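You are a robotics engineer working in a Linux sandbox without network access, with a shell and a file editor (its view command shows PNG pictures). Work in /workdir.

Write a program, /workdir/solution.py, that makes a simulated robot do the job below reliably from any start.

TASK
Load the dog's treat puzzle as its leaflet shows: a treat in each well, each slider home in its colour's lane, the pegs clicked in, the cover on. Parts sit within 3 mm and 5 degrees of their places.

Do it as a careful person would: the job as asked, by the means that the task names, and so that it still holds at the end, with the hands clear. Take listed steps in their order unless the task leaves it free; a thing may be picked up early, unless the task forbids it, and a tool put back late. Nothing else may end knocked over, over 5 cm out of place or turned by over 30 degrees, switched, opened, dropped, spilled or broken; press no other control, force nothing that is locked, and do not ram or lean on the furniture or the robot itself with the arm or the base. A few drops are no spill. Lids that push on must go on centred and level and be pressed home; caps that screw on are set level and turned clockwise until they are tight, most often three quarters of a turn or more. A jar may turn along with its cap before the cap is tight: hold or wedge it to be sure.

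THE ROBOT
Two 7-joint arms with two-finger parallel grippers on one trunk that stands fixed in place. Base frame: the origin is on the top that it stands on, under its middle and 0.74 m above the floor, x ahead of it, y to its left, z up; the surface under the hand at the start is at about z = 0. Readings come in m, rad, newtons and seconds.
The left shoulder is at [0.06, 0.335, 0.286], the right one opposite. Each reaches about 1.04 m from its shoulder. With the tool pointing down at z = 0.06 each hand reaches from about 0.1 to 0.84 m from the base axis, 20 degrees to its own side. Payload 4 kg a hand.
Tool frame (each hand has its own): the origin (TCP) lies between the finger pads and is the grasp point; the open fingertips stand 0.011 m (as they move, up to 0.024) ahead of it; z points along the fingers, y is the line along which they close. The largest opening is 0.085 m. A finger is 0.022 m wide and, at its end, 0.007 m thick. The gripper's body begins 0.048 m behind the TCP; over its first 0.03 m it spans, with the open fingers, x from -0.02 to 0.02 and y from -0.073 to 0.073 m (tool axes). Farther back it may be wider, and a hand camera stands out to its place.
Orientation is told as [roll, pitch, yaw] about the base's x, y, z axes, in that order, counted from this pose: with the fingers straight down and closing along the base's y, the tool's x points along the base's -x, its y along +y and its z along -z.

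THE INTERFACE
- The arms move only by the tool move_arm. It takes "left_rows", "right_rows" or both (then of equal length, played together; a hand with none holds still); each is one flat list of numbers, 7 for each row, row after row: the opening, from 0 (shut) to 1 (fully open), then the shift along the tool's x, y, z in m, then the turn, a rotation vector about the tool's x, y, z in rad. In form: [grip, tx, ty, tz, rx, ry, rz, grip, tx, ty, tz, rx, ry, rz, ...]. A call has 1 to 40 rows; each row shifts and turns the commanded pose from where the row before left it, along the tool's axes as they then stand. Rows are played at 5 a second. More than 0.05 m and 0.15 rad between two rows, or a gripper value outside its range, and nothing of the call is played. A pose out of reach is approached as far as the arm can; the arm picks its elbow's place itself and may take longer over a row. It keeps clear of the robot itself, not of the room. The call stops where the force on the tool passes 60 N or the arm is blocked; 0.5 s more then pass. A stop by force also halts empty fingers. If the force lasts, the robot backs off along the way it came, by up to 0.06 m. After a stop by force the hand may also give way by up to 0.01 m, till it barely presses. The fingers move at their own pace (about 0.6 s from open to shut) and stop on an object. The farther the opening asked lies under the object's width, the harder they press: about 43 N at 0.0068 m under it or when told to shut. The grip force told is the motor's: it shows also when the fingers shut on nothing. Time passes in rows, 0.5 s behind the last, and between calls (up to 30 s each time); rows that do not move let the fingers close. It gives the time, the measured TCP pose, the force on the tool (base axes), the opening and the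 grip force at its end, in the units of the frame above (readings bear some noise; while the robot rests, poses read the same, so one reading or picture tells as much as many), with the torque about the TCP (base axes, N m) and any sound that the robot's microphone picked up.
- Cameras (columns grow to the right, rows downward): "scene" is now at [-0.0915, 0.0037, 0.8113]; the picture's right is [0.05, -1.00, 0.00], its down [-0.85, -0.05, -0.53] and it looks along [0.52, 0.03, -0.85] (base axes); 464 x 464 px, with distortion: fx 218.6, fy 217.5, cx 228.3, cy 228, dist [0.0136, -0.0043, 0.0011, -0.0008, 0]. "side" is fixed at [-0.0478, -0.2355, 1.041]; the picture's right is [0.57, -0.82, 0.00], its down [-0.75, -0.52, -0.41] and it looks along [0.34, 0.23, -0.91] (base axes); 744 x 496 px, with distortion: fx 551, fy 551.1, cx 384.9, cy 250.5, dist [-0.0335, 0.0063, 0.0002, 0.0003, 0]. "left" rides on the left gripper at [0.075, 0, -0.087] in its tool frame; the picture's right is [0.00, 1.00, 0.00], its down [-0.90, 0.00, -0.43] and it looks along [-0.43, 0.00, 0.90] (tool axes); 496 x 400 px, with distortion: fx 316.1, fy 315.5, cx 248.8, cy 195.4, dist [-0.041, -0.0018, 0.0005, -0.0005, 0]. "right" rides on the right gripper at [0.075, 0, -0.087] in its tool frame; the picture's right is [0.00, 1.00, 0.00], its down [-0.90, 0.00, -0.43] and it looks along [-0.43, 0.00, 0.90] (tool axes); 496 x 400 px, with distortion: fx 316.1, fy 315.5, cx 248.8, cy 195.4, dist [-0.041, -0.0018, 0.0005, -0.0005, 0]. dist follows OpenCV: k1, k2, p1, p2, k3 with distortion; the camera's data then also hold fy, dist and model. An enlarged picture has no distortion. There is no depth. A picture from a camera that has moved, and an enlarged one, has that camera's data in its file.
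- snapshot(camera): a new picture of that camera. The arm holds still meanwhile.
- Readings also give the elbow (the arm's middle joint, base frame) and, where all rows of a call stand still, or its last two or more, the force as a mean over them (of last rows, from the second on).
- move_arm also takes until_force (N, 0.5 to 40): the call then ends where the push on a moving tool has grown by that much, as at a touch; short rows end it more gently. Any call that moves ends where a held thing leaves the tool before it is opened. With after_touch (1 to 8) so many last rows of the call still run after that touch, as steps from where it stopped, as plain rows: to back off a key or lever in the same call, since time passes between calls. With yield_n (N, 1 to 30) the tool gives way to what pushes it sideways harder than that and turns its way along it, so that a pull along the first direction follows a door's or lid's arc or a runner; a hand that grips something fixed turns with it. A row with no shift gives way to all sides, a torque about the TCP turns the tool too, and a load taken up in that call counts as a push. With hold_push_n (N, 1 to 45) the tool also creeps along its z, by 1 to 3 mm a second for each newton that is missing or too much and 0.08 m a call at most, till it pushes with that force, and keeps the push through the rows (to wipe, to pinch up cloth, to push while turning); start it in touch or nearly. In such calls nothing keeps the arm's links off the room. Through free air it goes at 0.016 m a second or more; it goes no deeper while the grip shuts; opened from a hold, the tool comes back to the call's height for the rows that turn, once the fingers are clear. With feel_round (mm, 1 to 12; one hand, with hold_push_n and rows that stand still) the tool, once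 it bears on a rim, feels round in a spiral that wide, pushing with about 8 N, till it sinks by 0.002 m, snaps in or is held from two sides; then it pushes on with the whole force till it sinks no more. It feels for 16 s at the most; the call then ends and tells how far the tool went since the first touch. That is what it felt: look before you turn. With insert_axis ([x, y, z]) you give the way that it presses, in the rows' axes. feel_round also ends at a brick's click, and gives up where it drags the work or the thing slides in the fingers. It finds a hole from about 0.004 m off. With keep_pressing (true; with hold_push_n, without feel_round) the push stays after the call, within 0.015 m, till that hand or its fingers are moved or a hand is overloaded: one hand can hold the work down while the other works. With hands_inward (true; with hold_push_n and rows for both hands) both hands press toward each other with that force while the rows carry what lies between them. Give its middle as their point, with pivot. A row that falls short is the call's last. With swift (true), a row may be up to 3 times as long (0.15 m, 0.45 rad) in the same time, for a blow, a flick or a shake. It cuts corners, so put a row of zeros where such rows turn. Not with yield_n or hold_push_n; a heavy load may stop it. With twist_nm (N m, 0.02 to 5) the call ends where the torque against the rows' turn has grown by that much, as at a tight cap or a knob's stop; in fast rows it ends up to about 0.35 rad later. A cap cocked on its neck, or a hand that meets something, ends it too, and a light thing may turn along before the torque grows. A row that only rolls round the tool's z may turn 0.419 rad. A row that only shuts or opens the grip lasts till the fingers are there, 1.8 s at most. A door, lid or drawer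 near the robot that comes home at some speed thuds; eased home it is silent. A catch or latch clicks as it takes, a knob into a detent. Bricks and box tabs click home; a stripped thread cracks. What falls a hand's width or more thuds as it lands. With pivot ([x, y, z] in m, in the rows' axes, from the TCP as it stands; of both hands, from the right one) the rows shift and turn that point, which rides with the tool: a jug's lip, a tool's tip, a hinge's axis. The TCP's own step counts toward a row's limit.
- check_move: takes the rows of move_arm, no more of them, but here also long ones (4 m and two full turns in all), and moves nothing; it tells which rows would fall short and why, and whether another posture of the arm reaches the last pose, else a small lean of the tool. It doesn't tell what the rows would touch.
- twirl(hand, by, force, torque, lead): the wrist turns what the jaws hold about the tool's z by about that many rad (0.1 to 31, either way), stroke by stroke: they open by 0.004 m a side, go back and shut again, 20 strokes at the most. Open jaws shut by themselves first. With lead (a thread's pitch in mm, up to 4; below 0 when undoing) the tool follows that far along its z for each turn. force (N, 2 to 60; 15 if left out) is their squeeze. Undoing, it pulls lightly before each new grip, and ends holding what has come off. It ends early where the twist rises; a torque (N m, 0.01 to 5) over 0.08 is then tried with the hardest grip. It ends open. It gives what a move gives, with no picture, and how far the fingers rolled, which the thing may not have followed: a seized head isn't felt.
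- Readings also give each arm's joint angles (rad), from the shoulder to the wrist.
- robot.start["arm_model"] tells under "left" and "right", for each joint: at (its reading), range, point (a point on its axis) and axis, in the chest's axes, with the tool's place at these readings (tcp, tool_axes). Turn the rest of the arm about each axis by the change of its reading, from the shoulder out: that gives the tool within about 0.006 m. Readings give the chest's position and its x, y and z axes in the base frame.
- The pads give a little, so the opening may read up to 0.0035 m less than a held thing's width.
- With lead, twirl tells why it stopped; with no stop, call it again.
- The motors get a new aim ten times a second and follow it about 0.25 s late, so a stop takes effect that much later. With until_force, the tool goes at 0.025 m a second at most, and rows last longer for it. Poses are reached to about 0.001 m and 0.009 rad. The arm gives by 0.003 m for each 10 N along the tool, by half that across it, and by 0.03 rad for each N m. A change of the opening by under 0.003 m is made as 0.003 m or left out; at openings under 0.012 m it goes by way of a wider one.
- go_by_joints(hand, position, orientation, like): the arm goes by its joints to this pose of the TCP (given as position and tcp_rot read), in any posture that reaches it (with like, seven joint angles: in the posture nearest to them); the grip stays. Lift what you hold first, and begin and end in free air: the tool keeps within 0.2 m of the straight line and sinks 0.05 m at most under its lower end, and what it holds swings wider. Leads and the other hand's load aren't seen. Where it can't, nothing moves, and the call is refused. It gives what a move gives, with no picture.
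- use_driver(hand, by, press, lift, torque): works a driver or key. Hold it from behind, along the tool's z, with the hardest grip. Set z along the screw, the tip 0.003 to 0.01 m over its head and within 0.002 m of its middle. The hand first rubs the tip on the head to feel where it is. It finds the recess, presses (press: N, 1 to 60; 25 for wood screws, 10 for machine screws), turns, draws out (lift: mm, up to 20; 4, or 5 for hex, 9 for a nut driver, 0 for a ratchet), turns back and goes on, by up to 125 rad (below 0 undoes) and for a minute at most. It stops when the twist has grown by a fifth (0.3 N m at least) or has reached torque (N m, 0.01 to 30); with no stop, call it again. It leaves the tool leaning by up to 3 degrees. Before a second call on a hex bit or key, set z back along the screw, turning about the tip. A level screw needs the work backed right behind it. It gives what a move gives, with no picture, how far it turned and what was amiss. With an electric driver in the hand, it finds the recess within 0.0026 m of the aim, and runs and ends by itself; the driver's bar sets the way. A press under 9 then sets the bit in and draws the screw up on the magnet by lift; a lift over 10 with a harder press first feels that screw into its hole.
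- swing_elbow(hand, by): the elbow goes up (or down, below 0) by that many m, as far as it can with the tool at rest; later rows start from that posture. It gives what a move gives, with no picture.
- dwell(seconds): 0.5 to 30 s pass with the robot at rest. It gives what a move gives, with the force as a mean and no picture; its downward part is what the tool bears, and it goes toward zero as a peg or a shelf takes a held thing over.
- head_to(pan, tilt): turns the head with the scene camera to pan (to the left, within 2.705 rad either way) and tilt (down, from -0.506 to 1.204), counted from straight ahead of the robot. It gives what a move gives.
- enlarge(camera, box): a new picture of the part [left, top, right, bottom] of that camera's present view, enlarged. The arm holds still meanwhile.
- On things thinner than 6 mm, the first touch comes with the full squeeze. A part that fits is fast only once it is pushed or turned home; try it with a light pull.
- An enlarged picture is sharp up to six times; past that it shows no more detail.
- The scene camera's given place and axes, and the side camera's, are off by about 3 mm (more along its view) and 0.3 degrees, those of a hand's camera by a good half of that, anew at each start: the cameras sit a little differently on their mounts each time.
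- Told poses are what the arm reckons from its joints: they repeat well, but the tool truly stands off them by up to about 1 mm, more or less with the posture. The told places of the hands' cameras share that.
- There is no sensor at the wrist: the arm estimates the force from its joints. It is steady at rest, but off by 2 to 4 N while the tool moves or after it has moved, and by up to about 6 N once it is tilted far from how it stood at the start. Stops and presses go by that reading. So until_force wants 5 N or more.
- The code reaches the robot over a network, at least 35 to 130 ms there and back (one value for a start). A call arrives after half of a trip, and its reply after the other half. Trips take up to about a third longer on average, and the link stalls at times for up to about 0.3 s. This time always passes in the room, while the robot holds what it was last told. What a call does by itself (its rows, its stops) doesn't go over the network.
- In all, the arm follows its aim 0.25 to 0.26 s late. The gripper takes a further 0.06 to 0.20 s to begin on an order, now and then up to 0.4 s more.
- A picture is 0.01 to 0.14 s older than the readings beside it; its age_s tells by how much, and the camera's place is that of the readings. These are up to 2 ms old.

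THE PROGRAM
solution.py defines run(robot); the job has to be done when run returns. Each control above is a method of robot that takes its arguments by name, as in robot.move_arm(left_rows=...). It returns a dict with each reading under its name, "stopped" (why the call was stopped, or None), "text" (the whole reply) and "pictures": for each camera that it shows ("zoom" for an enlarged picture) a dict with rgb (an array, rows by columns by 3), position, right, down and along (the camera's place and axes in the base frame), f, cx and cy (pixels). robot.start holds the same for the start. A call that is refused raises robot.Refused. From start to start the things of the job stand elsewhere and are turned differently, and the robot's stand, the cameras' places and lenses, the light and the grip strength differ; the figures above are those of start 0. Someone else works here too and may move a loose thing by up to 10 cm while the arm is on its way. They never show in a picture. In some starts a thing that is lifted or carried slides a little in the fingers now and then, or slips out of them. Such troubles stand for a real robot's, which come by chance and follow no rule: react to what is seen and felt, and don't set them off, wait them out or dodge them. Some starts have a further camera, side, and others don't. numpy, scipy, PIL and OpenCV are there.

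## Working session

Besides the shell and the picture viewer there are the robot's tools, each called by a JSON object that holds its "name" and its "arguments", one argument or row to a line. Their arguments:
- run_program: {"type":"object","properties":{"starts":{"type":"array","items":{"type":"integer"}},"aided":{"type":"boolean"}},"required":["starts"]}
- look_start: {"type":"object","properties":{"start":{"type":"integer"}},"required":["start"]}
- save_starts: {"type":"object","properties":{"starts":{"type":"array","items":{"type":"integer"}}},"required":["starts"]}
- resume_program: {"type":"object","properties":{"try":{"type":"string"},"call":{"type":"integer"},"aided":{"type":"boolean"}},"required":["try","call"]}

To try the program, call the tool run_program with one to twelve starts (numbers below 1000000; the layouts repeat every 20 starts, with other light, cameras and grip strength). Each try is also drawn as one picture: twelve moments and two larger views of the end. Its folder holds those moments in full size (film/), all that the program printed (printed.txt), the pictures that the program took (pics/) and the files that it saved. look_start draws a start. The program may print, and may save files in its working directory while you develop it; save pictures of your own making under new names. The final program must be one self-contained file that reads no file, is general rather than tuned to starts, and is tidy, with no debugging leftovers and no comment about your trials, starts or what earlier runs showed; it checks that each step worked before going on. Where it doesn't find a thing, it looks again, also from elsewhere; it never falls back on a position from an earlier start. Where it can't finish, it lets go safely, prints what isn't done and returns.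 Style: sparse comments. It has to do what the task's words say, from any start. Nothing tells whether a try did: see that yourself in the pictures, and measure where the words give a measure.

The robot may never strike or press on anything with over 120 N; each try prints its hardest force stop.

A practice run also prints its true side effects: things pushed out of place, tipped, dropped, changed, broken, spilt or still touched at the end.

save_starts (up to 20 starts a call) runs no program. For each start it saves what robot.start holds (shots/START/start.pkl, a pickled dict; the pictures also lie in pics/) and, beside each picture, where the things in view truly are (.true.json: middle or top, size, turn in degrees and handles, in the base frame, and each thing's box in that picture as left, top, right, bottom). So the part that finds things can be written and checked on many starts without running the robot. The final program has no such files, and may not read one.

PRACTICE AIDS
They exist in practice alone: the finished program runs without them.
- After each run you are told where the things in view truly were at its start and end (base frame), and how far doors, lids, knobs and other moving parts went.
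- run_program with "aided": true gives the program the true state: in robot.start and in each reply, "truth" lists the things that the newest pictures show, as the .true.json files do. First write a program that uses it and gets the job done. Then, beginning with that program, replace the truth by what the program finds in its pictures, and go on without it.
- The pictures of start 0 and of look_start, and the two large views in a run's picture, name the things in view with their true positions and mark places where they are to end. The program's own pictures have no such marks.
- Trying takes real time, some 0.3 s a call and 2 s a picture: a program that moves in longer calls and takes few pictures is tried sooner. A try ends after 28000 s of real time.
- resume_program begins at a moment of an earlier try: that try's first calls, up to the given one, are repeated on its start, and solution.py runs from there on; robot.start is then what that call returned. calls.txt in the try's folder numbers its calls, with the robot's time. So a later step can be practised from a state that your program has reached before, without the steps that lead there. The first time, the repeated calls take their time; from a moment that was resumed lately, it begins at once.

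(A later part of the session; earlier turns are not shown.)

```bash
cd /workdir && cat src/f_scene.py src/g_plan.py
```

```text
# ---------------------------------------------------------------- the table top

CELL, CORNER = 2., np.array([-200., -860.])
FLOOR_PLAN = np.dstack([*(np.mgrid[:480, :800] * CELL + CORNER[:, None, None]), np.zeros((480, 800))])
BOARD_TOP, STAND_TOP, TALL = 10., 24., 900.
POSTS = [(0, 0, 52), (60, 330, 52), (60, -330, 52)]
STOCK = {TREAT: 4, RED: 1, YELLOW: 1, BLUE: 1, PEG: 3, COVER: 1}


def cells(points):
    index = np.rint((points[..., :2] - CORNER) / CELL).astype(int)
    return index[..., 0].clip(0, FLOOR_PLAN.shape[0] - 1), index[..., 1].clip(0, FLOOR_PLAN.shape[1] - 1)


def plan_in(pose):
    return np.moveaxis(apply(inv(pose), FLOOR_PLAN)[..., :2], -1, 0)


def rectangle(pose, half_x, half_y):
    x, y = plan_in(pose)
    return (np.abs(x) < half_x) & (np.abs(y) < half_y)


def overhead(view, image, height, missing):
    """The image as laid on a level plane at that height."""
    points = FLOOR_PLAN + [0, 0, height]
    pixels = view.project(points)
    return np.where(view.sees(pixels) & (view.scale(points) > 0), view.sample(image, pixels), missing)


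def mosaic(views, feature, height):
    layers = np.array([overhead(view, feature(view).astype(np.float32), height, np.nan) for view in views])
    distance = np.array([norm(FLOOR_PLAN - origin(view.pose), axis=-1) for view in views]) + 1e4 * np.isnan(layers)
    return np.nan_to_num(np.take_along_axis(layers, distance.argmin(0)[None], 0)[0])


def greenness(view):
    return np.minimum(hue_near(view, 122, 66), (view.saturation - 0.06) / 0.05)


class Part:
    def __init__(self, kind, pose, fitted=True):
        self.kind, self.pose, self.fitted = kind, pose, fitted

    def pieces(self):
        if self.fitted:
            return [apply(self.pose, piece) for piece in self.kind.pieces]
        return [ring(self.kind.radius, self.kind.top) + origin(self.pose)]


class Scene:
    """Heights of everything on the table, and the loose parts."""

    def __init__(self):
        self.puzzle, self.boards, self.stands, self.leaflets = None, [], [], []
        self.wall = 440.
        self.loose, self.seated = [], []
        self.draw_fixtures()

    def read_fixtures(self, views):
        self.read_boards(views)
        self.read_leaflets(views)
        x, y = plan_in(np.eye(4))
        wood = mosaic(views, lambda view: view.warmth > 0.45, 0)[(x[:, 0] > 200) & (x[:, 0] < 420)].mean(0) > 0.5
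        self.wall = y[0][wood].max(initial=self.wall)
        self.draw_fixtures()

    def draw_fixtures(self):
        x, y = plan_in(np.eye(4))
        height = np.zeros_like(x) if self.leaflets else np.where(x > 440, 270., 80.)
        for board in self.boards:
            height[rectangle(board, 110, 120)] = BOARD_TOP
        for stand in self.stands:
            height[rectangle(stand, 75, 15)] = STAND_TOP
        for leaflet in self.leaflets:
            depth, across = plan_in(leaflet)
            height = np.maximum(height, np.where((depth > 0) & (np.abs(across) < 215), np.minimum(2 * depth + 4, 270), 0))
        for post_x, post_y, radius in POSTS:
            height[np.hypot(x - post_x, y - post_y) < radius] = TALL if post_y == 0 else 340
        height[(y > self.wall) | (x > max((leaflet[0, 3] for leaflet in self.leaflets), default=470) + 185)] = TALL
        self.fixtures = height

    def read_boards(self, views):
        green = mosaic(views, lambda view: greenness(view) > 0, BOARD_TOP)
        solid = cv2.morphologyEx((green > 0.5).astype(np.uint8), cv2.MORPH_OPEN, disc(2))
        count, labels = cv2.connectedComponents(cv2.dilate(solid, disc(4)))
        self.boards, self.stands = [], []
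        for label in range(1, count):
            centre, size, angle = cv2.minAreaRect(FLOOR_PLAN[(labels == label) & (solid > 0), :2].astype(np.float32))
            if 180 < min(size) and max(size) < 280:
                self.boards.append(shift(*centre) @ turn('z', angle + 90 * (size[0] > size[1])))
                for quarter in range(0, 360, 90):
                    stand = self.boards[-1] @ turn('z', quarter) @ shift(y=60)
                    if green[rectangle(stand, 70, 9)].mean() < 0.15:
                        self.stands.append(stand)

    def read_leaflets(self, views):
        """Their feet are the two long edges where wood gives way to paper."""
        paper = mosaic(views, lambda view: np.clip((0.5 - view.saturation) / 0.15, 0, 1) * (greenness(view) < 0), 0)
        edges = []
        for angle in np.arange(-12, 12.1, 0.75):
            turned = paper[cells(apply(turn('z', angle), FLOOR_PLAN))].astype(np.float32)
            step = cv2.blur(np.roll(turned, -2, 0) - np.roll(turned, 2, 0), (int(420 / CELL), 3))
            step[(FLOOR_PLAN[..., 0] < 330) | (FLOOR_PLAN[..., 0] > 620)] = 0
            edges += [(step[row, column], turn('z', angle) @ shift(*FLOOR_PLAN[row, column]))
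                      for column, row in enumerate(step.argmax(0)) if step[row, column] > 0.25]
        self.leaflets = []
        for _, pose in sorted(edges, key=lambda edge: -edge[0]):
            if all(abs(pose[1, 3] - other[1, 3]) > 400 for other in self.leaflets):
                self.leaflets.append(pose)

    def ground_at(self, points):
        if self.puzzle is None:
            return self.fixtures[cells(points)]
        return np.maximum(self.fixtures[cells(points)], puzzle_height(*np.moveaxis(apply(inv(self.puzzle), points)[..., :2], -1, 0)))

    def others(self, without=None):
        seated = [Part(part.kind, self.puzzle @ part.pose) for part in self.seated if part is not without]
        return seated + [part for part in self.loose if part is not without]

    def heights(self, without=None):
        height = self.ground_at(FLOOR_PLAN)
        for part in self.others(without):
            for piece in part.pieces():
                mask = np.zeros(height.shape, np.uint8)
                cv2.fillConvexPoly(mask, cv2.convexHull(np.c_[cells(piece)[::-1]].astype(np.int32)), 1)
                height = np.maximum(height, mask * piece[:, 2].max())
        return height

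    def gaps(self, kind, pose):
        """How far the part's lowest point is over the ground: at least and at most, given the map's edges."""
        points = apply(pose, kind.points)
        ground = self.ground_at(points[:, None] + ring(3, 0, 6))
        return (points[:, 2] - ground.max(1)).min(), (points[:, 2] - ground.min(1)).min(), np.ptp(ground) > 0

    def doubt(self, kind, pose):
        """Against a pose that floats, sinks in, or leans with nothing to lean on."""
        least, most, on_step = self.gaps(kind, pose)
        resting = min(abs(tilt(pose) - angle) for angle in (0, 90, 180)) < 4
        return min(0.2, 0.02 * max(0, least - 2, -most - 2)) + 0.15 * (not resting and not on_step)

    def settle(self, kind, pose):
        """Sets a pose that is nearly at rest exactly so, and spins a round part so that its y is level."""
        axis = pose[:3, 2] * (-1 if kind is TREAT and pose[2, 2] < 0 else 1)
        lean, swing = np.degrees([np.arccos(np.clip(axis[2], -1, 1)), np.arctan2(axis[1], axis[0])])
        rest = min((0, 90, 180), key=lambda angle: abs(angle - lean))
        resting = abs(rest - lean) < 4
        if kind not in SLIDERS:
            pose = shift(*origin(pose)) @ turn('z', swing) @ turn('y', rest if resting else lean)
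        elif lean < 4:
            pose = shift(*origin(pose)) @ turn('z', np.degrees(np.arctan2(pose[1, 0], pose[0, 0])))
        least, most, _ = self.gaps(kind, pose)
        drop = np.clip(0, least, most)
        return shift(z=-drop) @ pose if abs(drop) < 4 else pose

    def mask(self, view, puzzle=False):
        """Hides the leaflets and the robot's posts, which look like pegs, and if asked the puzzle's top."""
        if puzzle:
            view.hide(apply(self.puzzle, grid((-130, 130), (-87.5, 87.5), (PUZZLE_TOP,))))
        for leaflet in self.leaflets:
            view.hide(apply(leaflet, np.r_[grid((-1.5, 190), (-215, 215), (0,)), grid((100,), (-215, 215), (200,))]))
        for x, y, radius in POSTS:
            view.hide(lathe((radius, 0), (radius, min(250, view.pose[2, 3] - 80))) + [x, y, 0])
        return view

    def sightings(self, views, kind, on_puzzle):
        """Places that look like that kind, the likeliest first."""
        x, y = plan_in(np.eye(4))
        allowed = (self.fixtures < 20) & (x > -30) & (y < self.wall - 20) & (y > self.wall - 1170)
        allowed &= rectangle(self.puzzle, 130, 87.5) if on_puzzle else ~rectangle(self.puzzle, 134, 92)
        height, found = (LANE_FLOOR if on_puzzle else 7) + {TREAT: 9, PEG: 11, COVER: 22}.get(kind, 7), []
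        for view in views:
            standing = spots(overhead(view, tint(view, kind), height, -2), 1 / CELL, kind) * allowed
            standing = np.minimum(standing, 1.5) + 0.05 * standing
            for _ in range(6):
                peak = np.unravel_index(standing.argmax(), standing.shape)
                if standing[peak] < 0.25:
                    break
                point = FLOOR_PLAN[peak] + [0, 0, height]
                found.append((standing[peak] - norm((point - origin(view.pose))[:2]) / view.pose[2, 3], point))
                standing[np.hypot(x - point[0], y - point[1]) < 1.6 * kind.radius] = 0
        return [point for _, point in sorted(found, key=lambda entry: -entry[0])]

    def find_parts(self, views, wanted, on_puzzle=False):
        """Adds loose parts until there are as many of each kind as wanted."""
        for kind in (RED, BLUE, COVER, YELLOW, PEG, TREAT):
            missing = wanted[kind] - sum(part.kind is kind for part in self.loose)
            tried, found = [], []
            for point in self.sightings(views, kind, on_puzzle) if missing > 0 else []:
                taken = [(origin(part.pose), 0.8 * part.kind.radius) for part in self.others()]
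                if any(norm((point - other)[:2]) < radius for other, radius in taken + tried):
                    continue
                tried.append((point, 1.3 * kind.radius))
                showing = [view for view in views if view.sees(view.project(ring(kind.radius, 0, 8) + point)).mean() > 0.7]
                try:
                    found.append(find_pose(kind, sorted(showing, key=lambda view: -view.scale(point))[:3], point, self.doubt, effort=0))
                except Retry:
                    continue
                if sum(quality > 0.75 for _, quality in found) >= missing or len(tried) > missing + 6:
                    break
            for pose, quality in sorted(found, key=lambda fit: -fit[1]):
                if missing > 0 and quality > 0.45 and all(norm(origin(pose - part.pose)) > 15 for part in self.loose):
                    self.loose.append(Part(kind, self.settle(kind, pose), quality > 0.6))
                    self.loose[-1].q=quality
                    missing -= 1


# ---------------------------------------------------------------- keeping clear

def finger_points(width):
    tip = fingertip(width)
    one = np.r_[grid((-11, -4, 4, 11), (0, 7), (0,)), grid((-11, 0, 11), (0, 12), (-7, -15, -24, -33)),
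                grid((-15, 0, 15), (10, 30), (-46,))] + [0, width / 2, tip]
    return np.r_[one, one * [1, -1, 1]]


BODY_POINTS = np.r_[grid((-20, 20), range(-40, 41, 20), (-48,)), grid((-20, 20), (-70, -55, 55, 70), (-65, -90)),
                    grid((-52, -35), (-25, 0, 25), (-80, -100, -122)), grid((64, 81, 98), (-14, 14), (-82, -99, -116)),
                    grid((50, 80), (-46, 0, 46), (-135, -170)), ring(38, -100, 10),
                    *(ring(48, z, 10) for z in (-150, -200, -255, -310))]
JOINT_POINTS = 54 * np.r_[ring(1, 0, 8), ring(0.7, -0.7, 6), [[0, 0, -1]]]


class Space:
    """What an arm may not touch: the scene, grown by margins, and the other arm."""

    def __init__(self, scene, arms, without=None):
        height = scene.heights(without).astype(np.float32)
        self.tight, self.roomy, self.wide = (cv2.dilate(height, disc(margin / CELL)) for margin in (2, 6, 10))
        self.parks = {arm: park_pose(arm, scene) for arm in arms}

    @staticmethod
    def gap(heights, points):
        return (points[..., 2] - heights[cells(points)]).min(-1)

    def body_gap(self, arm, joints, poses):
        elbow, wrist, _ = arm.forward(joints)
        links = [joint[:, None] + JOINT_POINTS for joint in (elbow, (elbow + wrist) / 2, wrist)]
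        points = np.concatenate([apply(poses, BODY_POINTS)] + links, 1)
        other = next(origin(pose) for key, pose in self.parks.items() if key is not arm)
        crowded = (arm.side * (points[..., 1] - other[1]) < 125) & (points[..., 2] > other[2] - 50)
        return np.where(crowded.any(-1), -1, self.gap(self.wide, points))

    def rate(self, arm, poses, widths, back=35):
        """The cost of each tool pose and of leaving it by that much; infinite where it cannot be had."""
        costs, joints = np.full(len(poses), np.inf), arm.inverse(poses)
        away = frame(origin=back * way_out(poses)) @ poses
        backed = arm.inverse(away, joints)
        ok = np.flatnonzero(np.isfinite(joints + backed).all(1))
        poses, q = poses[ok], joints[ok]
        fingers = apply(poses, np.vstack([finger_points(width) for width in widths]))
        fingers = np.concatenate([fingers + step * way_out(poses)[:, None] for step in (0, 12)], 1)
        body = np.minimum(self.body_gap(arm, q, poses), self.body_gap(arm, backed[ok], away[ok]))
        cost = 2. * (self.gap(self.roomy, fingers) < 0.5) + np.clip(20 - body, 0, None) / 10
        cost += np.clip(np.abs(q[:, [3, 4, 5, 6]]) - [134, 120, 95, 125], 0, None).sum(1) / 15
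        costs[ok] = np.where((self.gap(self.tight, fingers) >= 0.5) & (body >= 4), cost, np.inf)
        return costs, joints

    def passable(self, arm, start, end, load):
        steps = int(np.abs(end - start).max() / 1.5) + 3
        joints = np.linspace(start, end, steps)
        poses = arm.forward(joints)[2]
        tips = apply(poses, np.r_[finger_points(arm.width), load])
        gaps = np.minimum(self.body_gap(arm, joints, poses), self.gap(self.roomy, tips))
        away = np.min([norm(origin(poses - poses[k]), axis=1) for k in (0, -1)], 0)
        return (gaps >= np.minimum(min(gaps[0], gaps[-1], 4) - 3 + 0.15 * away, 15)).all()

    def route(self, arm, goal, load):
        """Joint waypoints to the goal."""
        stops = [[], []]
        for end, joints in zip(stops, (arm.joints, goal)):
            pose = arm.forward(joints)[2]
            x, y, z = origin(pose)
            end += [arm.inverse(shift(z=lift) @ pose, joints) for lift in (40, 100, 180)]
            for height in (130, 220, 340):
                upright = arm.inverse(shift(np.clip(x, 290, 340), np.clip(y, -330, 280), height) @ turn('z', 180) @ DOWN)
                end += [np.r_[upright[:6], np.clip(roll, -150, 150)] for roll in {joints[6], joints[6] + joints[4]}]
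        nodes = [arm.joints, goal] + stops[0] + stops[1]
        valid = [k for k in range(2, len(nodes)) if np.isfinite(nodes[k]).all()]
        paths = [(0, *via, 1) for count in (0, 1, 2) for via in itertools.permutations(valid, count)]
        paths.sort(key=lambda path: sum(10 + norm(nodes[a] - nodes[b]) for a, b in zip(path, path[1:])))
        known = {}
        for path in paths:
            for leg in zip(path, path[1:]):
                if leg not in known:
                    known[leg] = self.passable(arm, nodes[leg[0]], nodes[leg[1]], load)
                if not known[leg]:
                    break
            else:
                return [nodes[k] for k in path[1:]]
        raise Retry(f'the {arm.name} arm has no free way')


def park_pose(arm, scene):
    return shift(330, scene.wall - 105 if arm.side > 0 else -470, 330) @ turn('z', 90 * arm.side) @ DOWN


def way_out(poses):
    """The direction nearest to up that keeps a part between the pads."""
    closing = poses[..., :3, 1]
    way = np.array([0, 0, 1.]) - closing * closing[..., 2:]
    return way / (norm(way, axis=-1, keepdims=True) + 1e-9)


def grasps(kind):
    """Tool poses in the part's frame, their costs, and which of them can put the part into the puzzle."""
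    def low(lean):
        return 11 * np.sin(np.radians(abs(lean)))

    # Lean about the closing axis, where the pads cross the part's axis, how far the tips go past it, cost.
    if kind is PEG:
        ways = [(lean, 4, 0, abs(lean + 42) / 10) for lean in (-35, -42, -50)] + [(0, 5, 0, 0), (-20, 6, 0, 0.5)]
        ways += [(lean - 90, 8, (9 - low(lean)) / np.cos(np.radians(lean)), abs(lean) / 15) for lean in range(-30, 31, 15)]
    elif kind is TREAT:
        ways = [(lean, max(0.5, low(lean) - 6), 0, abs(lean) / 7) for lean in (0, 12, -12, 24, -24, 36, -36, 48, -48)]
    else:
        ways = [(lean, (9.5 if kind is COVER else -0.5) + 0.8 * low(lean), 0, abs(lean) / 7) for lean in (0, 12, -12, 24, -24, 34, -34)]
    spin, lean, height, depth, cost = np.array([(spin, *way) for spin in range(0, 360, 15) for way in ways]).T
    poses = turn('z', spin) @ shift(z=height) @ turn('y', lean) @ DOWN @ shift(z=depth - fingertip(2 * kind.grip_radius))
    if kind in SLIDERS:
        cost = cost + 3 * np.abs(np.cos(np.radians(spin)))
    return poses, cost, np.abs(lean) <= (50 if kind is PEG else 24)
```

```bash
cd /workdir && cat src/h_work.py dev_hooks.py dev_t1.py
```

```text
# ---------------------------------------------------------------- looking and handling

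SPINS = turn('z', np.arange(0, 360, 15))
NOTHING = np.zeros((0, 3))


class Hold:
    """A part in a hand; pose is the part's in the tool's frame."""

    def __init__(self, arm, part):
        self.arm, self.part, self.kind = arm, part, part.kind
        self.pose, self.width = inv(arm.pose) @ part.pose, arm.width

    def place(self):
        return self.arm.pose @ self.pose


class Bench:
    def __init__(self, robot):
        self.robot, self.scene = robot, Scene()
        self.arms = self.left, self.right = Arm(robot, 'left'), Arm(robot, 'right')
        self.hold = None

    def space(self, without=None):
        return Space(self.scene, self.arms, without)

    def travel(self, arm, pose, joints=None):
        goal = arm.inverse(pose, joints)
        if np.isnan(goal).any():
            raise Retry(f'the {arm.name} arm does not reach there')
        load = apply(self.hold.pose, self.hold.kind.points[::4]) if self.hold and self.hold.arm is arm else NOTHING
        route = self.space().route(arm, goal, load)
        for stop in route:
            stopped = arm.swing(stop, pose if stop is route[-1] else arm.forward(stop)[2])['stopped']
            self.check_hold()
            if stopped:
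                raise Retry(stopped)

    def park(self, arm):
        pose = park_pose(arm, self.scene)
        if norm(origin(pose - arm.pose)) > 10:
            self.travel(arm, pose)

    def use(self, arm):
        self.park(self.right if arm is self.left else self.left)

    def nearer_arm(self, point):
        return self.left if point[1] > self.scene.wall - 600 else self.right

    def wake(self):
        for arm in self.arms:
            arm.line(shift(-20, 0, max(0, 350 - arm.pose[2, 3])) @ arm.pose)
        for arm in sorted(self.arms, key=lambda arm: -abs(arm.pose[1, 3])):
            joints = arm.inverse(shift(340, 280 * arm.side, 350) @ turn('z', 180) @ DOWN)
            joints[6] = np.clip(arm.joints[6], -140, 140)
            arm.swing(joints, arm.forward(joints)[2])

    def overview(self, x=330):
        """Pictures of the whole table, from the hands."""
        views = []
        for arm, stops in ((self.right, (-405, -155)), (self.left, (345, 95, -125))):
            self.use(arm)
            arm.grip(FULL_OPENING)
            for y in stops:
                self.travel(arm, shift(x, y, 330) @ turn('z', 90 * arm.side) @ DOWN)
                views.append((arm, arm.look()))
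        return views

    def calibrate(self, arm):
        """Finds how the hand's camera really sits, from the puzzle seen all round."""
        self.use(arm)
        x, y, _ = origin(self.scene.puzzle)
        views = []
        for roll, height in list(zip((-135, -45, 45, 135), (200, 140, 200, 140)))[::1 if arm.joints[6] < 0 else -1]:
            for z in (height, 260):
                joints = arm.inverse(shift(min(x, 350), y, z) @ turn('z', 180) @ DOWN)
                if np.isfinite(joints).all():
                    joints[6] = roll
                    self.travel(arm, arm.forward(joints)[2], joints)
                    views.append(arm.look())
                    break
        guess = find_puzzle(views)
        pose, mount, quality = fit_puzzle(views, shift(z=-guess[2, 3]) @ guess, (6, 6, 0.1, 0, 0, 3), np.array([2, 2, 3, .2, .2, .2]))
        note('calibrate', arm.name, origin(pose), origin(mount), quality)
        if quality < 0.5:
            raise Retry('the puzzle is not seen well')
        arm.mount, self.scene.puzzle = arm.mount @ mount, pose

    def survey(self, wanted, first=False, x=330):
        taken = self.overview(x)
        views = [view for _, view in taken]
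        found = find_puzzle(views)
        self.scene.puzzle = shift(z=-found[2, 3]) @ found
        self.scene.read_fixtures(views)
        if first:
            for arm in self.arms:
                self.calibrate(arm)
            for arm, view in taken:
                view.pose = view.told @ arm.mount
            self.scene.read_fixtures(views)
        self.scene.loose = []
        self.scene.find_parts([self.scene.mask(view) for view in views], wanted)
        note('survey', [(p.kind.name, origin(p.pose).round().tolist(), round(tilt(p.pose)), round(p.q, 2)) for p in self.scene.loose])

    def vantages(self, arm, point, without=None, count=3):
        """Tool poses that show the point from different sides."""
        space = self.space(without)
        x, y, z, yaw = grid(range(-180, 181, 30), range(-180, 181, 30), (150, 210), range(0, 360, 45)).T
        poses = shift(point[0] + x, point[1] + y, z) @ turn('z', yaw) @ DOWN
        pixels = arm.camera.project(apply(inv(poses), point[None])[:, 0])
        sight = origin(poses @ arm.camera.pose) - point
        slant = np.degrees(np.arctan2(norm(sight[:, :2], axis=1), sight[:, 2]))
        keep = (np.abs(pixels - [248, 150]) < [160, 75]).all(1) & (slant > 10) & (slant < 38)
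        poses, sight, slant = poses[keep], sight[keep], slant[keep]
        costs, joints = space.rate(arm, poses, (FULL_OPENING,), 0)
        line = point + sight[:, None] / sight[:, None, 2:] * np.arange(4, 120, 4)[:, None]
        costs += np.abs(slant - 30) / 8 + 3 * (space.gap(space.wide, line) < 0) + poses[:, 2, 3] / 100
        ways, chosen, last = sight / norm(sight, axis=1, keepdims=True), [], arm.joints
        for _ in range(count):
            total = costs + np.nan_to_num(np.abs(joints - last).max(1)) / 60
            for other in chosen:
                total += 12 * np.clip(0.8 - norm(ways - ways[other], axis=1), 0, None)
            if np.isfinite(total).any():
                chosen.append(total.argmin())
                last = joints[chosen[-1]]
        return poses[chosen]

    def views_of(self, point, half, without=None, count=3):
        arm = self.nearer_arm(point)
        self.use(arm)
        if arm.opening < FULL_OPENING:
            arm.grip(FULL_OPENING)
        views = []
        for pose in self.vantages(arm, point, without, count):
            self.travel(arm, pose)
            views.append(arm.look(point, half))
        return views

    def inspect(self, part):
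        """Measures a loose part's pose from close by."""
        near = origin(part.pose)
        beside = np.any(np.abs(apply(inv(self.scene.puzzle), near[None])[0, :2]) > [130, 87.5])
        views = [self.scene.mask(view, beside) for view in self.views_of(near, part.kind.radius + 30, part)]
        pose, quality = find_pose(part.kind, views, near, self.scene.doubt)
        note('inspect', part.kind.name, origin(pose), tilt(pose), quality, views=views, kind=part.kind, pose=pose)
        if quality < 0.6:
            raise Retry(f'the {part.kind.name} is not seen well')
        part.pose, part.fitted = self.scene.settle(part.kind, pose), True

    def options(self, space, kind, pose, tight=True):
        """For each arm and grasp: its cost, the joints, and the opening to come in with."""
        tools, costs, _ = grasps(kind)
        width, found = 2 * kind.grip_radius, {}
        for arm in self.arms:
            rated = [space.rate(arm, pose @ tools, (width, width + room)) for room in (18, 8)[:1 + tight]]
            table = np.array([cost + 2 * k for k, (cost, _) in enumerate(rated)])
            steep = np.abs((pose @ tools)[:, 2, 1])
            found[arm] = table.min(0) + costs + 3 * steep + np.where(steep > 0.55, np.inf, 0), rated[0][1], width + 18 - 10 * table.argmin(0)
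        return found

    def best_move(self, space, kind, options, goals, prices, final):
        """The cheapest arm, grasp and goal for one carry."""
        tools, _, fit = grasps(kind)
        width, best = 2 * kind.grip_radius, (np.inf,)
        for arm, (costs, joints, openings) in options.items():
            costs = np.where(fit | (not final), costs, np.inf)
            for k in np.argsort(costs)[:30]:
                if costs[k] >= best[0]:
                    break
                there, q = space.rate(arm, goals @ tools[k], (width, width + 7))
                total = costs[k] + there + prices + np.nan_to_num(np.abs(q - joints[k]).max(1)) / 150
                if total.min() < best[0]:
                    best = total.min(), arm, tools[k], openings[k], total.argmin()
        return best

    def free_spots(self, space, part):
        """Level places with room around them, the handiest first."""
        height = self.scene.heights(part).astype(np.float32)
        level = cv2.dilate(height, disc((part.kind.radius + 6) / CELL)) == cv2.erode(height, disc((part.kind.radius + 6) / CELL))
        roomy = cv2.dilate(height, disc((part.kind.radius + 24) / CELL)) <= np.minimum(height + 10, BOARD_TOP)
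        x, y = plan_in(np.eye(4))
        good = (level & roomy & (x > 140) & (x < 460) & (y > self.scene.wall - 1100))[::8, ::8]
        places = (FLOOR_PLAN + height[..., None] * [0, 0, 1])[::8, ::8][good]
        order = norm(places - origin(part.pose), axis=1) + norm(places - origin(self.scene.puzzle), axis=1)
        spots = []
        for place in places[np.argsort(order)]:
            if all(norm(place - other) > 35 for other in spots):
                spots.append(place)
        return spots[:20]

    def plan_restage(self, space, part, options, goals, prices, limit):
        """A carry to a free spot from which the part is easy to put in."""
        kind, best = part.kind, (limit,)
        rest = turn('y', 90) if kind is PEG else np.eye(4)
        rest = shift(z=0.7 - apply(rest, kind.points)[:, 2].min()) @ rest
        for spot in self.free_spots(space, part):
            lying = shift(*spot) @ SPINS[::2] @ rest
            onward = [self.best_move(space, kind, self.options(space, kind, pose, False), goals, prices, True)[0]
                      for pose in (lying if kind is PEG else lying[:1])]
            if np.isfinite(onward).any():
                spun = SPINS[::12] if kind is PEG else np.eye(4)[None]
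                stages = (lying[:, None] @ spun).reshape(-1, 4, 4)
                cost, *move = self.best_move(space, kind, options, stages, np.resize(np.repeat(onward, len(spun)), len(stages)), False)
                if cost < best[0]:
                    best = cost, *move[:3], stages[move[3]]
                if best[0] < options_floor(options) + prices.min() + 2.5:
                    break
        return best

    def check_hold(self):
        hold = self.hold
        if hold and hold.arm.width < hold.width - 4:
            hold.part.pose, hold.part.fitted, self.hold = hold.place(), False, None
            raise Retry(f'the {hold.kind.name} slipped out')

    def pick(self, arm, part, tool, opening):
        kind = part.kind
        self.use(arm)
        arm.grip(opening)
        target = part.pose @ tool
        self.travel(arm, shift(*35 * way_out(target)) @ target)
        view = self.scene.mask(arm.look(origin(part.pose), kind.radius + 20))
        likeness, _ = segment(view, kind, origin(part.pose), 10)
        pose, quality = fit_part(kind, [view], [likeness], part.pose, np.array([3, 3, 0.3, 0, 0, 2]), reaches=(5, 3, 2, 1))
        note('pregrasp', origin(pose - part.pose), quality, views=[view], kind=kind, pose=pose)
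        if quality < 0.4 or norm(origin(pose - part.pose)) > 6:
            raise Retry(f'the {kind.name} is not where it was')
        part.pose = shift(*origin(pose - part.pose)) @ part.pose
        target = part.pose @ tool
        arm.line(shift(*18 * way_out(target)) @ target)
        if arm.line(target, 25, until_force=12)['stopped'] and norm(origin(arm.pose - target)) > 2:
            raise Retry(f'the hand met something beside the {kind.name}')
        arm.reach(target, 20)
        arm.grip(2 * kind.grip_radius - 7)
        note('gripped', arm.width, arm.force, origin(arm.pose - target))
        if abs(arm.width + 1 - 2 * kind.grip_radius) > 3.5:
            arm.grip(opening)
            raise Retry(f'the {kind.name} is not gripped well')
        self.hold = Hold(arm, part)
        self.hold.pose = inv(tool)
        self.scene.loose.remove(part)
        arm.line(shift(z=12) @ arm.pose, 30)
        arm.line(shift(z=33) @ arm.pose)
        self.check_hold()
        self.measure_hold()

    def measure_hold(self):
        hold = self.hold
        view = hold.arm.look(origin(hold.place()), hold.kind.radius + 12)
        likeness, _ = segment(view, hold.kind, origin(hold.place()), 10)
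        slack = np.array([3, 0.5, 2, 1, 8, 8 if hold.kind in SLIDERS else 1])
        pose, quality = fit_part(hold.kind, [view], [likeness], hold.place(), slack, hold.arm.pose, (5, 3, 2, 1, 0.7))
        change = inv(hold.arm.pose) @ pose @ inv(hold.pose)
        note('hold', origin(inv(hold.arm.pose) @ pose - hold.pose), np.degrees(Rotation.from_matrix(change[:3, :3]).as_rotvec()), quality, views=[view], kind=hold.kind, pose=pose)
        if quality > 0.4:
            hold.pose = inv(hold.arm.pose) @ pose

    def tool_for(self, goal):
        """The tool pose that brings the held part to the goal."""
        return goal @ inv(self.hold.pose)

    def release(self, room=7, rise=35):
        hold, self.hold = self.hold, None
        hold.part.pose = hold.arm.pose @ hold.pose
        hold.arm.grip(2 * hold.kind.grip_radius + room)
        hold.arm.line(shift(*rise * way_out(hold.arm.pose)) @ hold.arm.pose, 50)

    def put_down(self, goal):
        arm, part = self.hold.arm, self.hold.part
        self.travel(arm, shift(z=30) @ self.tool_for(goal))
        arm.line(shift(z=10) @ self.tool_for(goal))
        arm.line(self.tool_for(goal), 15, until_force=8)
        self.release()
        self.scene.loose.append(part)

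    def refit_puzzle(self, arm):
        """Measures the puzzle's pose from where the hand is."""
        view = arm.look()
        for part in self.scene.others():
            view.hide(np.vstack(part.pieces()))
        if self.hold:
            for piece in self.hold.kind.pieces:
                view.hide(apply(self.hold.place(), 1.05 * piece))
        pose, _, quality = fit_puzzle([view], self.scene.puzzle, (4, 4, 0.3, 0, 0, 2), reaches=(4, 3, 2, 1.2, 0.8))
        note('puzzle', origin(inv(self.scene.puzzle) @ pose), quality, views=[view], pose=pose)
        if quality < 0.4:
            raise Retry('the puzzle is not where it was')
        self.scene.puzzle = shift(z=-pose[2, 3]) @ pose
        return pose

    def fetch(self, part, seats, prices):
        """Picks the part up so that it can go to one of the seats (puzzle frame), and returns that seat."""
        for attempt in range(3):
            self.inspect(part)
            space, goals = self.space(part), self.scene.puzzle @ seats
            options = self.options(space, part.kind, part.pose)
            direct = self.best_move(space, part.kind, options, goals, prices, True)
            staged = (np.inf,)
            if direct[0] > prices.min() + 5 and (attempt == 0 or np.isinf(direct[0])):
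                staged = self.plan_restage(space, part, options, goals, prices, direct[0] + options_floor(options) - 2)
            note('plan', direct[0], staged[0])
            if len(staged) > 1:
                self.pick(staged[1], part, staged[2], staged[3])
                self.put_down(staged[4])
            elif np.isfinite(direct[0]):
                self.pick(direct[1], part, direct[2], direct[3])
                return seats[direct[4]]
            else:
                break
        raise Retry(f'no way to take the {part.kind.name} is found')

    def hover(self, seat, height):
        """Carries the part over its seat, and returns the seat as seen from there."""
        arm = self.hold.arm
        self.travel(arm, shift(z=height) @ self.tool_for(self.scene.puzzle @ seat))
        puzzle = self.refit_puzzle(arm)
        self.measure_hold()
        return puzzle @ seat


def options_floor(options):
    return min(costs.min() for costs, _, _ in options.values())


import pickle, time
LOG=[]; BENCH=[]
np.set_printoptions(suppress=True,linewidth=200,precision=2)
_View_init=View.__init__
def _init(self,picture,mount=np.eye(4),tool=None,width=0.):
    _View_init(self,picture,mount,tool,width); self.raw=(picture,mount,tool,width)
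View.__init__=_init
def note(tag,*a,views=(),kind=None,pose=None):
    line=tag+' '+' '.join(f'{x:.2f}' if isinstance(x,float) else str(x) for x in a)
    open('notes.txt','a').write(line+'\n')
    if views:
        sc=BENCH[0].scene if BENCH else None
        LOG.append(dict(tag=tag,line=line,raw=[v.raw for v in views],clear=[np.packbits(v.clear) for v in views],kind=kind and kind.name,pose=pose,puzzle=sc and sc.puzzle,
            scene=sc and dict(boards=sc.boards,stands=sc.stands,leaflets=sc.leaflets,wall=sc.wall)))
def save_log(): pickle.dump(LOG,open('log.pkl','wb'))

import traceback
def run(robot):
    B=Bench(robot); BENCH.append(B); S=B.scene
    try:
        B.wake(); B.survey(STOCK,True)
        for k,(x,y) in enumerate(WELLS):
            part=[p for p in S.loose if p.kind is TREAT][0]
            zs=np.array([27.5,32.5,39,42,45]); seats=(shift(x,y,zs)[:,None]@SPINS).reshape(-1,4,4); prices=np.repeat((zs-27.5)/6,24)
            seat=B.fetch(part,seats,prices); A=B.hold.arm; note('seat',origin(seat))
            goal=B.hover(seat,50-seat[2,3]+20)
            T=B.tool_for(goal); A.reach(shift(z=49-seat[2,3])@T); o=A.line(T,20,until_force=8); note('down',o['stopped'],origin(A.pose-T),A.force)
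            B.release()
            v=A.look(origin(goal),35); note('well',views=[v],pose=goal)
        for kind,x in zip(SLIDERS,LANES):
            part=[p for p in S.loose if p.kind is kind][0]
            seats=shift(x,DOT_Y,41.3)@SPINS[::12]
            seat=B.fetch(part,seats,np.zeros(2)); A=B.hold.arm
            goal=B.hover(seat,30); T=B.tool_for(goal); A.reach(shift(z=15)@T)
            goal=B.refit_puzzle(A)@seat; B.measure_hold(); T=B.tool_for(goal); A.reach(shift(z=14)@T)
            o=A.line(T,15,until_force=8); note('down',o['stopped'],origin(A.pose-T),A.force)
            B.release(8,0.1)
            lane=S.puzzle[:3,1]; T=A.pose
            A.line(shift(*-26*lane)@T); A.grip(0)
            for d in (30,60,70,74,78,79):
                o=A.line(shift(*d*lane)@T,20,until_force=15); note('push',d,o['stopped'],(origin(A.pose-T)@lane),A.force@S.puzzle[:3,:3],o['text'][-80:] if 'click' in o['text'] else '')
            A.line(shift(*-3*lane)@A.pose); A.line(shift(z=40)@A.pose); S.seated.append(Part(kind,shift(x,WELL_Y,41)))
    except Exception: note(traceback.format_exc())
    save_log()
```

```bash
cd /workdir && cat dev.py t2.py t3.py && ls runs runs/008_start47 && head -c 3000 all.txt
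```

```text
import glob,pickle,types,os,time
from PIL import Image
exec(''.join(open(f).read() for f in sorted(glob.glob('/workdir/src/*.py'))))
np.set_printoptions(suppress=True,linewidth=200,precision=2)
def logs(pat='runs/007_start*'):
    for f in sorted(glob.glob(pat+'/log.pkl')):
        yield f.split('start')[1].split('/')[0],pickle.load(open(f,'rb'))
def V(l,mount=np.eye(4)): return View(l['pic'],mount,l['T'],l['w'])
def sheet(ims,cols,name='m1',scale=1):
    ims=[np.dstack([i]*3) if i.ndim==2 else i for i in ims]
    h=max(i.shape[0] for i in ims); w=max(i.shape[1] for i in ims); rows=-(-len(ims)//cols)
    o=np.zeros((rows*h,cols*w,3),np.uint8)
    for k,i in enumerate(ims): o[k//cols*h:k//cols*h+i.shape[0],k%cols*w:k%cols*w+i.shape[1]]=np.clip(i,0,255)
    if scale!=1: o=cv2.resize(o,None,fx=scale,fy=scale,interpolation=cv2.INTER_AREA if scale<1 else cv2.INTER_CUBIC)
    Image.fromarray(o).save(f'pics/{name}.png')
from dev import *
import sys
KN={'round dog treat':TREAT,'locking peg':PEG,'round cover':COVER,'red slider':RED,'yellow slider':YELLOW,'blue slider':BLUE}
def draw(v,kind,pose,half=None):
    im=np.clip(v.rgb,0,255).astype(np.uint8).copy()
    for u in v.project(apply(pose,outline(v,kind,pose)[0])): cv2.circle(im,tuple(np.round(u).astype(int)),1,(0,255,255),-1)
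    return im
M=pickle.load(open('mounts.pkl','rb'))
def scene(n,d):
    S=Scene(); f=f'/tmp/sc{n}.pkl'
    if os.path.exists(f): S.__dict__=pickle.load(open(f,'rb')); return S
    vs=[V(l,M[n,l['arm']]) for l in d['log'][:5]]; S.puzzle=find_puzzle(vs); S.read_fixtures(vs); pickle.dump(S.__dict__,open(f,'wb')); return S
def like(v,kind,c):
    try: l,b=segment(v,kind,c,25); return np.dstack([l*100+100+b*50]+[l*100+100]*2)
    except Retry: return tint(v,kind)*30+60
if __name__=='__main__':
  bad=[]; import collections; S=collections.defaultdict(list); t0=time.time()
  for n,d in logs():
    k=[l for l in d['log'] if l['tag']=='part']; Sc=scene(n,d)
    for a,b in zip(k,k[1:]):
        t=a['truth']
        if t!=b['truth'] or (len(sys.argv)>1 and sys.argv[1] not in t['name']): continue
        kind=KN[t['name']]; c=1000*np.array(t['centre']); vs=[Sc.mask(V(x,M[n,a['arm']])) for x in (a,b)]
        try: pose,q=find_pose(kind,vs,c+[4,-4,0],Sc.doubt)
        except Retry as e: print(n,e); bad+=[vs[0].rgb,vs[1].rgb,like(vs[0],kind,c)]; continue
        ti=tilt(pose); ti=min(ti,180-ti) if kind is TREAT else ti; tt=t['tilt']; tt=min(tt,180-tt) if kind is TREAT else tt
        e=origin(pose)-c; S[kind.name].append([*e,ti-tt,q])
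        if abs(ti-tt)>5 or q<0.65:
            print(n,kind.name,e,round(ti),tt,round(q,2)); bad+=[draw(v,kind,pose) for v in vs]+[like(vs[0],kind,c)]
  for k,x in S.items(): print(k,len(x),np.median(x,0),np.std(x,0))
  print(time.time()-t0)
  if bad: sheet([b[37:357,88:408] for b in bad[:30]],6,scale=0.7)
from t2 import *
M=pickle.load(open('mounts.pkl','rb'))
ims=[]
for n,d in list(logs()):
    vs=[V(l,M[n,l['arm']]) for l in d['log'][:5]]; t0=time.time()
    S=Scene(); S.puzzle=find_puzzle(vs); S.read_fixtures(vs); t1=time.time()
    T={t['name']:t for t in d['truth']}; s=f'{n} wall {S.wall-1000*T["oil lamp leaflet"]["centre"][1]-850:.0f} stands {len(S.stands)}'
    for nm,L,off in (('treat board',S.boards,0),('slider board',S.boards,0),('treat puzzle leaflet',S.leaflets,96.5),('oil lamp leaflet',S.leaflets,96.5)):
        c=1000*np.array(T[nm]['centre'][:2]); b=min(L,key=lambda b:norm(origin(b)[:2]-c))@shift(off)
        s+=f" {(origin(b)[:2]-c).round()} {(np.degrees(np.arctan2(b[1,0],b[0,0]))-T[nm]['yaw']+45)%90-45:.1f}"
    s=f'{n} {len(S.boards)} {len(S.leaflets)} '
    for v in vs: S.mask(v)
    S.find_parts(vs,STOCK)
    for nm,kind in KN.items():
        tr=[t for t in d['truth'] if t['name']==nm]; s+=kind.name[:3]+':'
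        for p in S.loose:
            if p.kind is not kind: continue
            t=min(tr,key=lambda t:norm(origin(p.pose)-1000*np.array(t['centre']))); e=norm(origin(p.pose)-1000*np.array(t['centre']))
            s+=f"{e:.0f}/{tilt(p.pose)-t['tilt']:.0f}/{p.q*100:.0f} " if e<20 else f'{origin(p.pose).round()}{p.q:.2f} '
    print(s,len(S.loose),f'{time.time()-t1:.1f}')
runs:
002_start2
003_start0
004_start0
005_start0
006_start21
006_start22
006_start26
006_start30
007_start40
007_start41
007_start42
007_start43
007_start44
007_start45
007_start46
007_start49
007_start50
007_start51
007_start54
007_start55
008_start47

runs/008_start47:
calls.txt
film
film.png
log.pkl
notes.txt
pics
printed.txt
solution.py
--- 0 ['left', 'right', 'scene', 'side']
[0.4148, 0.1999, 0.3066] [0.4291, -0.1655, 0.3459] [-0.0001, -0.0002, 0.2858] [0.054, 1.018] [-0.0915  0.0037  0.8113] 218.6 316.1
   blue slider [0.167, -0.283, 0.023] [0.045, 0.056, 0.03] -4.0 22 [0.0, 0.045] 
   locking peg [0.251, 0.181, 0.021] [0.022, 0.022, 0.048] 168.0 90 [0.01, 0.032] 
   locking peg [0.292, 0.296, 0.021] [0.022, 0.022, 0.048] -8.0 90 [0.01, 0.032] 
   locking peg [0.413, 0.358, 0.019] [0.022, 0.022, 0.048] 29.0 116 [-0.005, 0.042] 
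   oil lamp leaflet [0.569, -0.25, 0.133] [0.42, 0.193, 0.265] -90.0 0 [0.0, 0.265] 
   red slider [0.278, -0.35, 0.025] [0.045, 0.056, 0.03] 2.0 0 [0.01, 0.04] 
   round cover [0.407, -0.369, 0.031] [0.047, 0.047, 0.049] 86.0 20 [-0.004, 0.065] 
   round dog treat [0.165, 0.202, 0.011] [0.026, 0.026, 0.016] 143.0 20 [-0.003, 0.025] 
   round dog treat [0.208, 0.397, 0.008] [0.026, 0.026, 0.016] 21.0 0 [0.0, 0.016] 
   round dog treat [0.284, 0.385, 0.018] [0.026, 0.026, 0.016] 30.0 0 [0.01, 0.026] 
   round dog treat [0.367, 0.163, 0.013] [0.026, 0.026, 0.016] 6.0 90 [-0.003, 0.029] 
   slider board [0.3, -0.251, 0.005] [0.22, 0.24, 0.01] -96.0 0 [0.0, 0.01] 
   treat board [0.292, 0.282, 0.012] [0.22, 0.24, 0.024] -85.0 0 [0.0, 0.024] 
   treat puzzle [0.255, -0.007, 0.019] [0.26, 0.175, 0.038] -173.0 0 [0.0, 0.038] 
   treat puzzle leaflet [0.554, 0.256, 0.133] [0.42, 0.193, 0.265] -90.0 0 [0.0, 0.265] 
   yellow slider [0.282, -0.239, 0.025] [0.045, 0.056, 0.03] 84.0 0 [0.01, 0.04] 
--- 1 ['left', 'right', 'scene', 'side']
[0.4963, 0.221, 0.2601] [0.4306, -0.1619, 0.2682] [0.0, 0.0, 0.286] [-0.236, 1.201] [-0.1056 -0.0131  0.8   ] 182.9 316.1
   blue slider [0.232, -0.315, 0.025] [0.045, 0.056, 0.03] 102.0 0 [0.01, 0.04] 
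   locking peg [0.332, 0.213, 0.021] [0.022, 0.022, 0.048] -170.0 90 [0.006, 0.037] 
   locking peg [0.383, 0.351, 0.011] [0.022, 0.022, 0.048] 103.0 90 [-0.004, 0.026] 
   locking peg [0.437, 0.19, 0.021] [0.022, 0.022, 0.048] -28.0 90 [0.008, 0.034] 
   oil lamp leaflet [0.619, -0.3, 0.133] [0.42, 0.193, 0.265] -90.0 0 [0.0, 0.265] 
   red slider [0.408, -0.412, 0.025] [0.045, 0.056, 0.03] 58.0 0 [0.01, 0.04] 
   round cover [0.33, -0.314, 0.035] [0.047, 0.047, 0.049] -57.0 0 [0.01, 0.059] 
   round dog treat [0.212, 0.164, 0.008] [0.026, 0.026, 0.016] 13.0 0 [0.0, 0.016] 
   round dog treat [0.302, 0.156, 0.018] [0.026, 0.026, 0.016] -12.0 0 [0.01, 0.026] 
   round dog treat [0.451, 0.33, 0.018] [0.026, 0.026, 0.016] -37.0 0 [0.01, 0.026] 
   round dog treat [0.479, 0.183, 0.011] [0.026, 0.026, 0.016] -12.0 20 [-0.001, 0.024] 
   slider board [0.335, -0.348, 0.005] [0.22, 0.24, 0.01] -79.0 0 [0.0, 0.01] 
   treat board [0.345, 0.225, 0.012] [0.22, 0.24, 0.024] -90.0 0 [0.0, 0.024] 
   treat puzzle [0.302, -0.048, 0.019] [0.26, 0.175, 0.038] 33.0 0 [0.0, 0.038] 
   treat puzzle leaflet [0.616, 0.183, 0.133] [0.42, 0.193, 0.265] -89.0 0 [0.0, 0.265] 
   yellow slider [0.214, -0.443, 0.021] [0.045, 0.056, 0.03] -2.0 14 [0.0, 0.043]
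```

View /workdir/start0/pics/000_side.png

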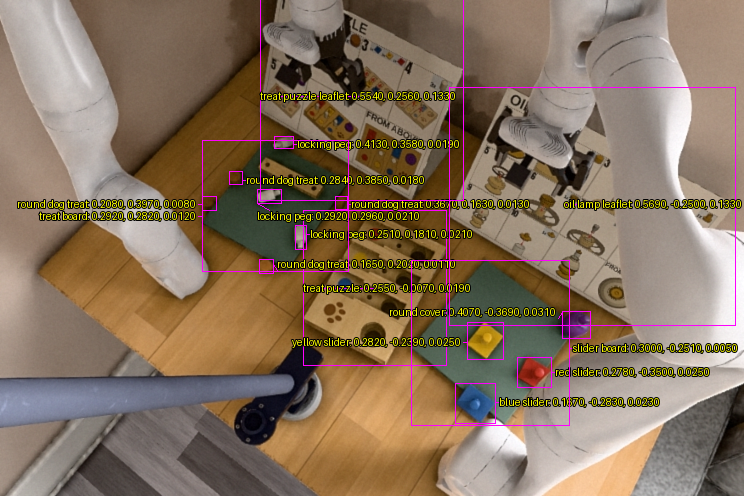

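```bash
cd /workdir && export OMP_NUM_THREADS=1 OPENBLAS_NUM_THREADS=1 && (timeout 560 python3 t3.py > t3.out 2>&1 &) ; timeout 560 python3 t2.py > t2.out 2>&1; cat t3.out; cat t2.out
```

```text
40 2 2 tre:2/0/76 2/-90/75 3/-20/71 4/28/70 peg:1/0/90 1/1/82 2/0/49 cov:5/-20/86 red:1/0/103 yel:7/0/90 blu:11/1/83  11 5.6
41 2 3 tre:2/0/81 3/0/79 2/0/73 3/-20/70 peg:3/0/89 3/-4/85 7/0/69 cov:2/0/97 red:2/0/100 yel:1/-7/83 blu:13/0/82  11 5.0
42 2 2 tre:1/0/90 2/0/89 1/0/75 1/0/74 peg:2/4/86 2/-1/85 2/0/75 cov:7/0/81 red:3/0/81 yel:9/0/78 blu:2/0/88  11 4.7
43 2 3 tre:1/0/80 2/0/78 3/-17/72 [ 323. -352.   17.]0.59 peg:2/0/89 2/0/84 3/9/72 cov:6/0/101 red:yel:7/-24/84 blu: 9 4.7
44 2 3 tre:1/5/79 1/0/78 1/0/75 10/25/68 peg:1/0/87 2/0/80 [155. 393.  12.]0.62 cov:17/23/95 red:3/5/97 yel:1/0/100 blu:7/0/99  11 4.9
45 2 2 tre:2/0/83 2/0/81 2/0/79 1/0/68 peg:4/1/80 3/0/67 [ 208. -289.   15.]0.49 cov:13/-2/93 red:10/0/86 yel:2/4/90 blu:1/1/93  11 4.7
46 2 3 tre:0/0/82 1/0/80 2/0/74 6/11/67 peg:1/0/86 2/0/68 cov:6/-21/82 red:10/0/85 yel:11/0/87 blu:13/0/88  10 5.1
49 2 4 tre:3/0/78 2/0/75 7/-11/72 2/0/68 peg:1/0/83 cov:5/-21/83 red:8/0/93 yel:8/-16/72 blu:9/-1/88  9 5.5
50 2 3 tre:7/0/80 5/3/78 9/0/75 12/0/73 peg:3/0/90 3/35/57 cov:2/0/90 red:1/0/99 yel:1/0/95 blu:1/0/98  10 4.6
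51 2 3 tre:1/0/81 0/0/80 [149. 440.  14.]0.74 10/-86/69 peg:0/0/91 1/0/85 1/-4/70 cov:1/0/95 red:1/1/94 yel:7/0/92 blu:2/0/93  11 5.5
54 2 2 tre:2/0/88 3/0/81 3/0/79 4/0/65 peg:5/9/87 3/0/84 3/0/54 cov:9/-0/66 red:1/0/94 yel:8/-16/76 blu:5/10/81  11 5.0
55 2 3 tre:1/0/84 2/0/82 2/0/82 1/-1/76 peg:2/-0/80 6/-1/79 9/-17/69 cov:1/0/93 red:20/0/86 yel:2/-1/98 blu:2/3/90  11 4.8
42 yellow slider [16.15  4.98  0.84] 3 0 0.53
treat 46 [ 0.21 -0.04  0.09  0.    0.97] [1.38 0.91 0.71 0.66 0.06]
peg 34 [ 0.21 -0.42  0.57 -0.05  0.92] [1.5  1.03 0.69 1.   0.08]
red slider 12 [ 0.15 -0.06  0.41  0.    1.07] [0.6  0.58 0.58 0.23 0.06]
yellow slider 12 [ 0.5  -0.19  0.67  0.    0.95] [4.4  1.65 0.75 1.06 0.14]
cover 12 [-0.16 -0.02  1.42 -0.08  0.92] [0.73 0.63 0.9  1.17 0.07]
blue slider 11 [0.67 0.24 0.72 0.   1.03] [0.72 0.93 0.81 0.26 0.04]
83.89686846733093
```

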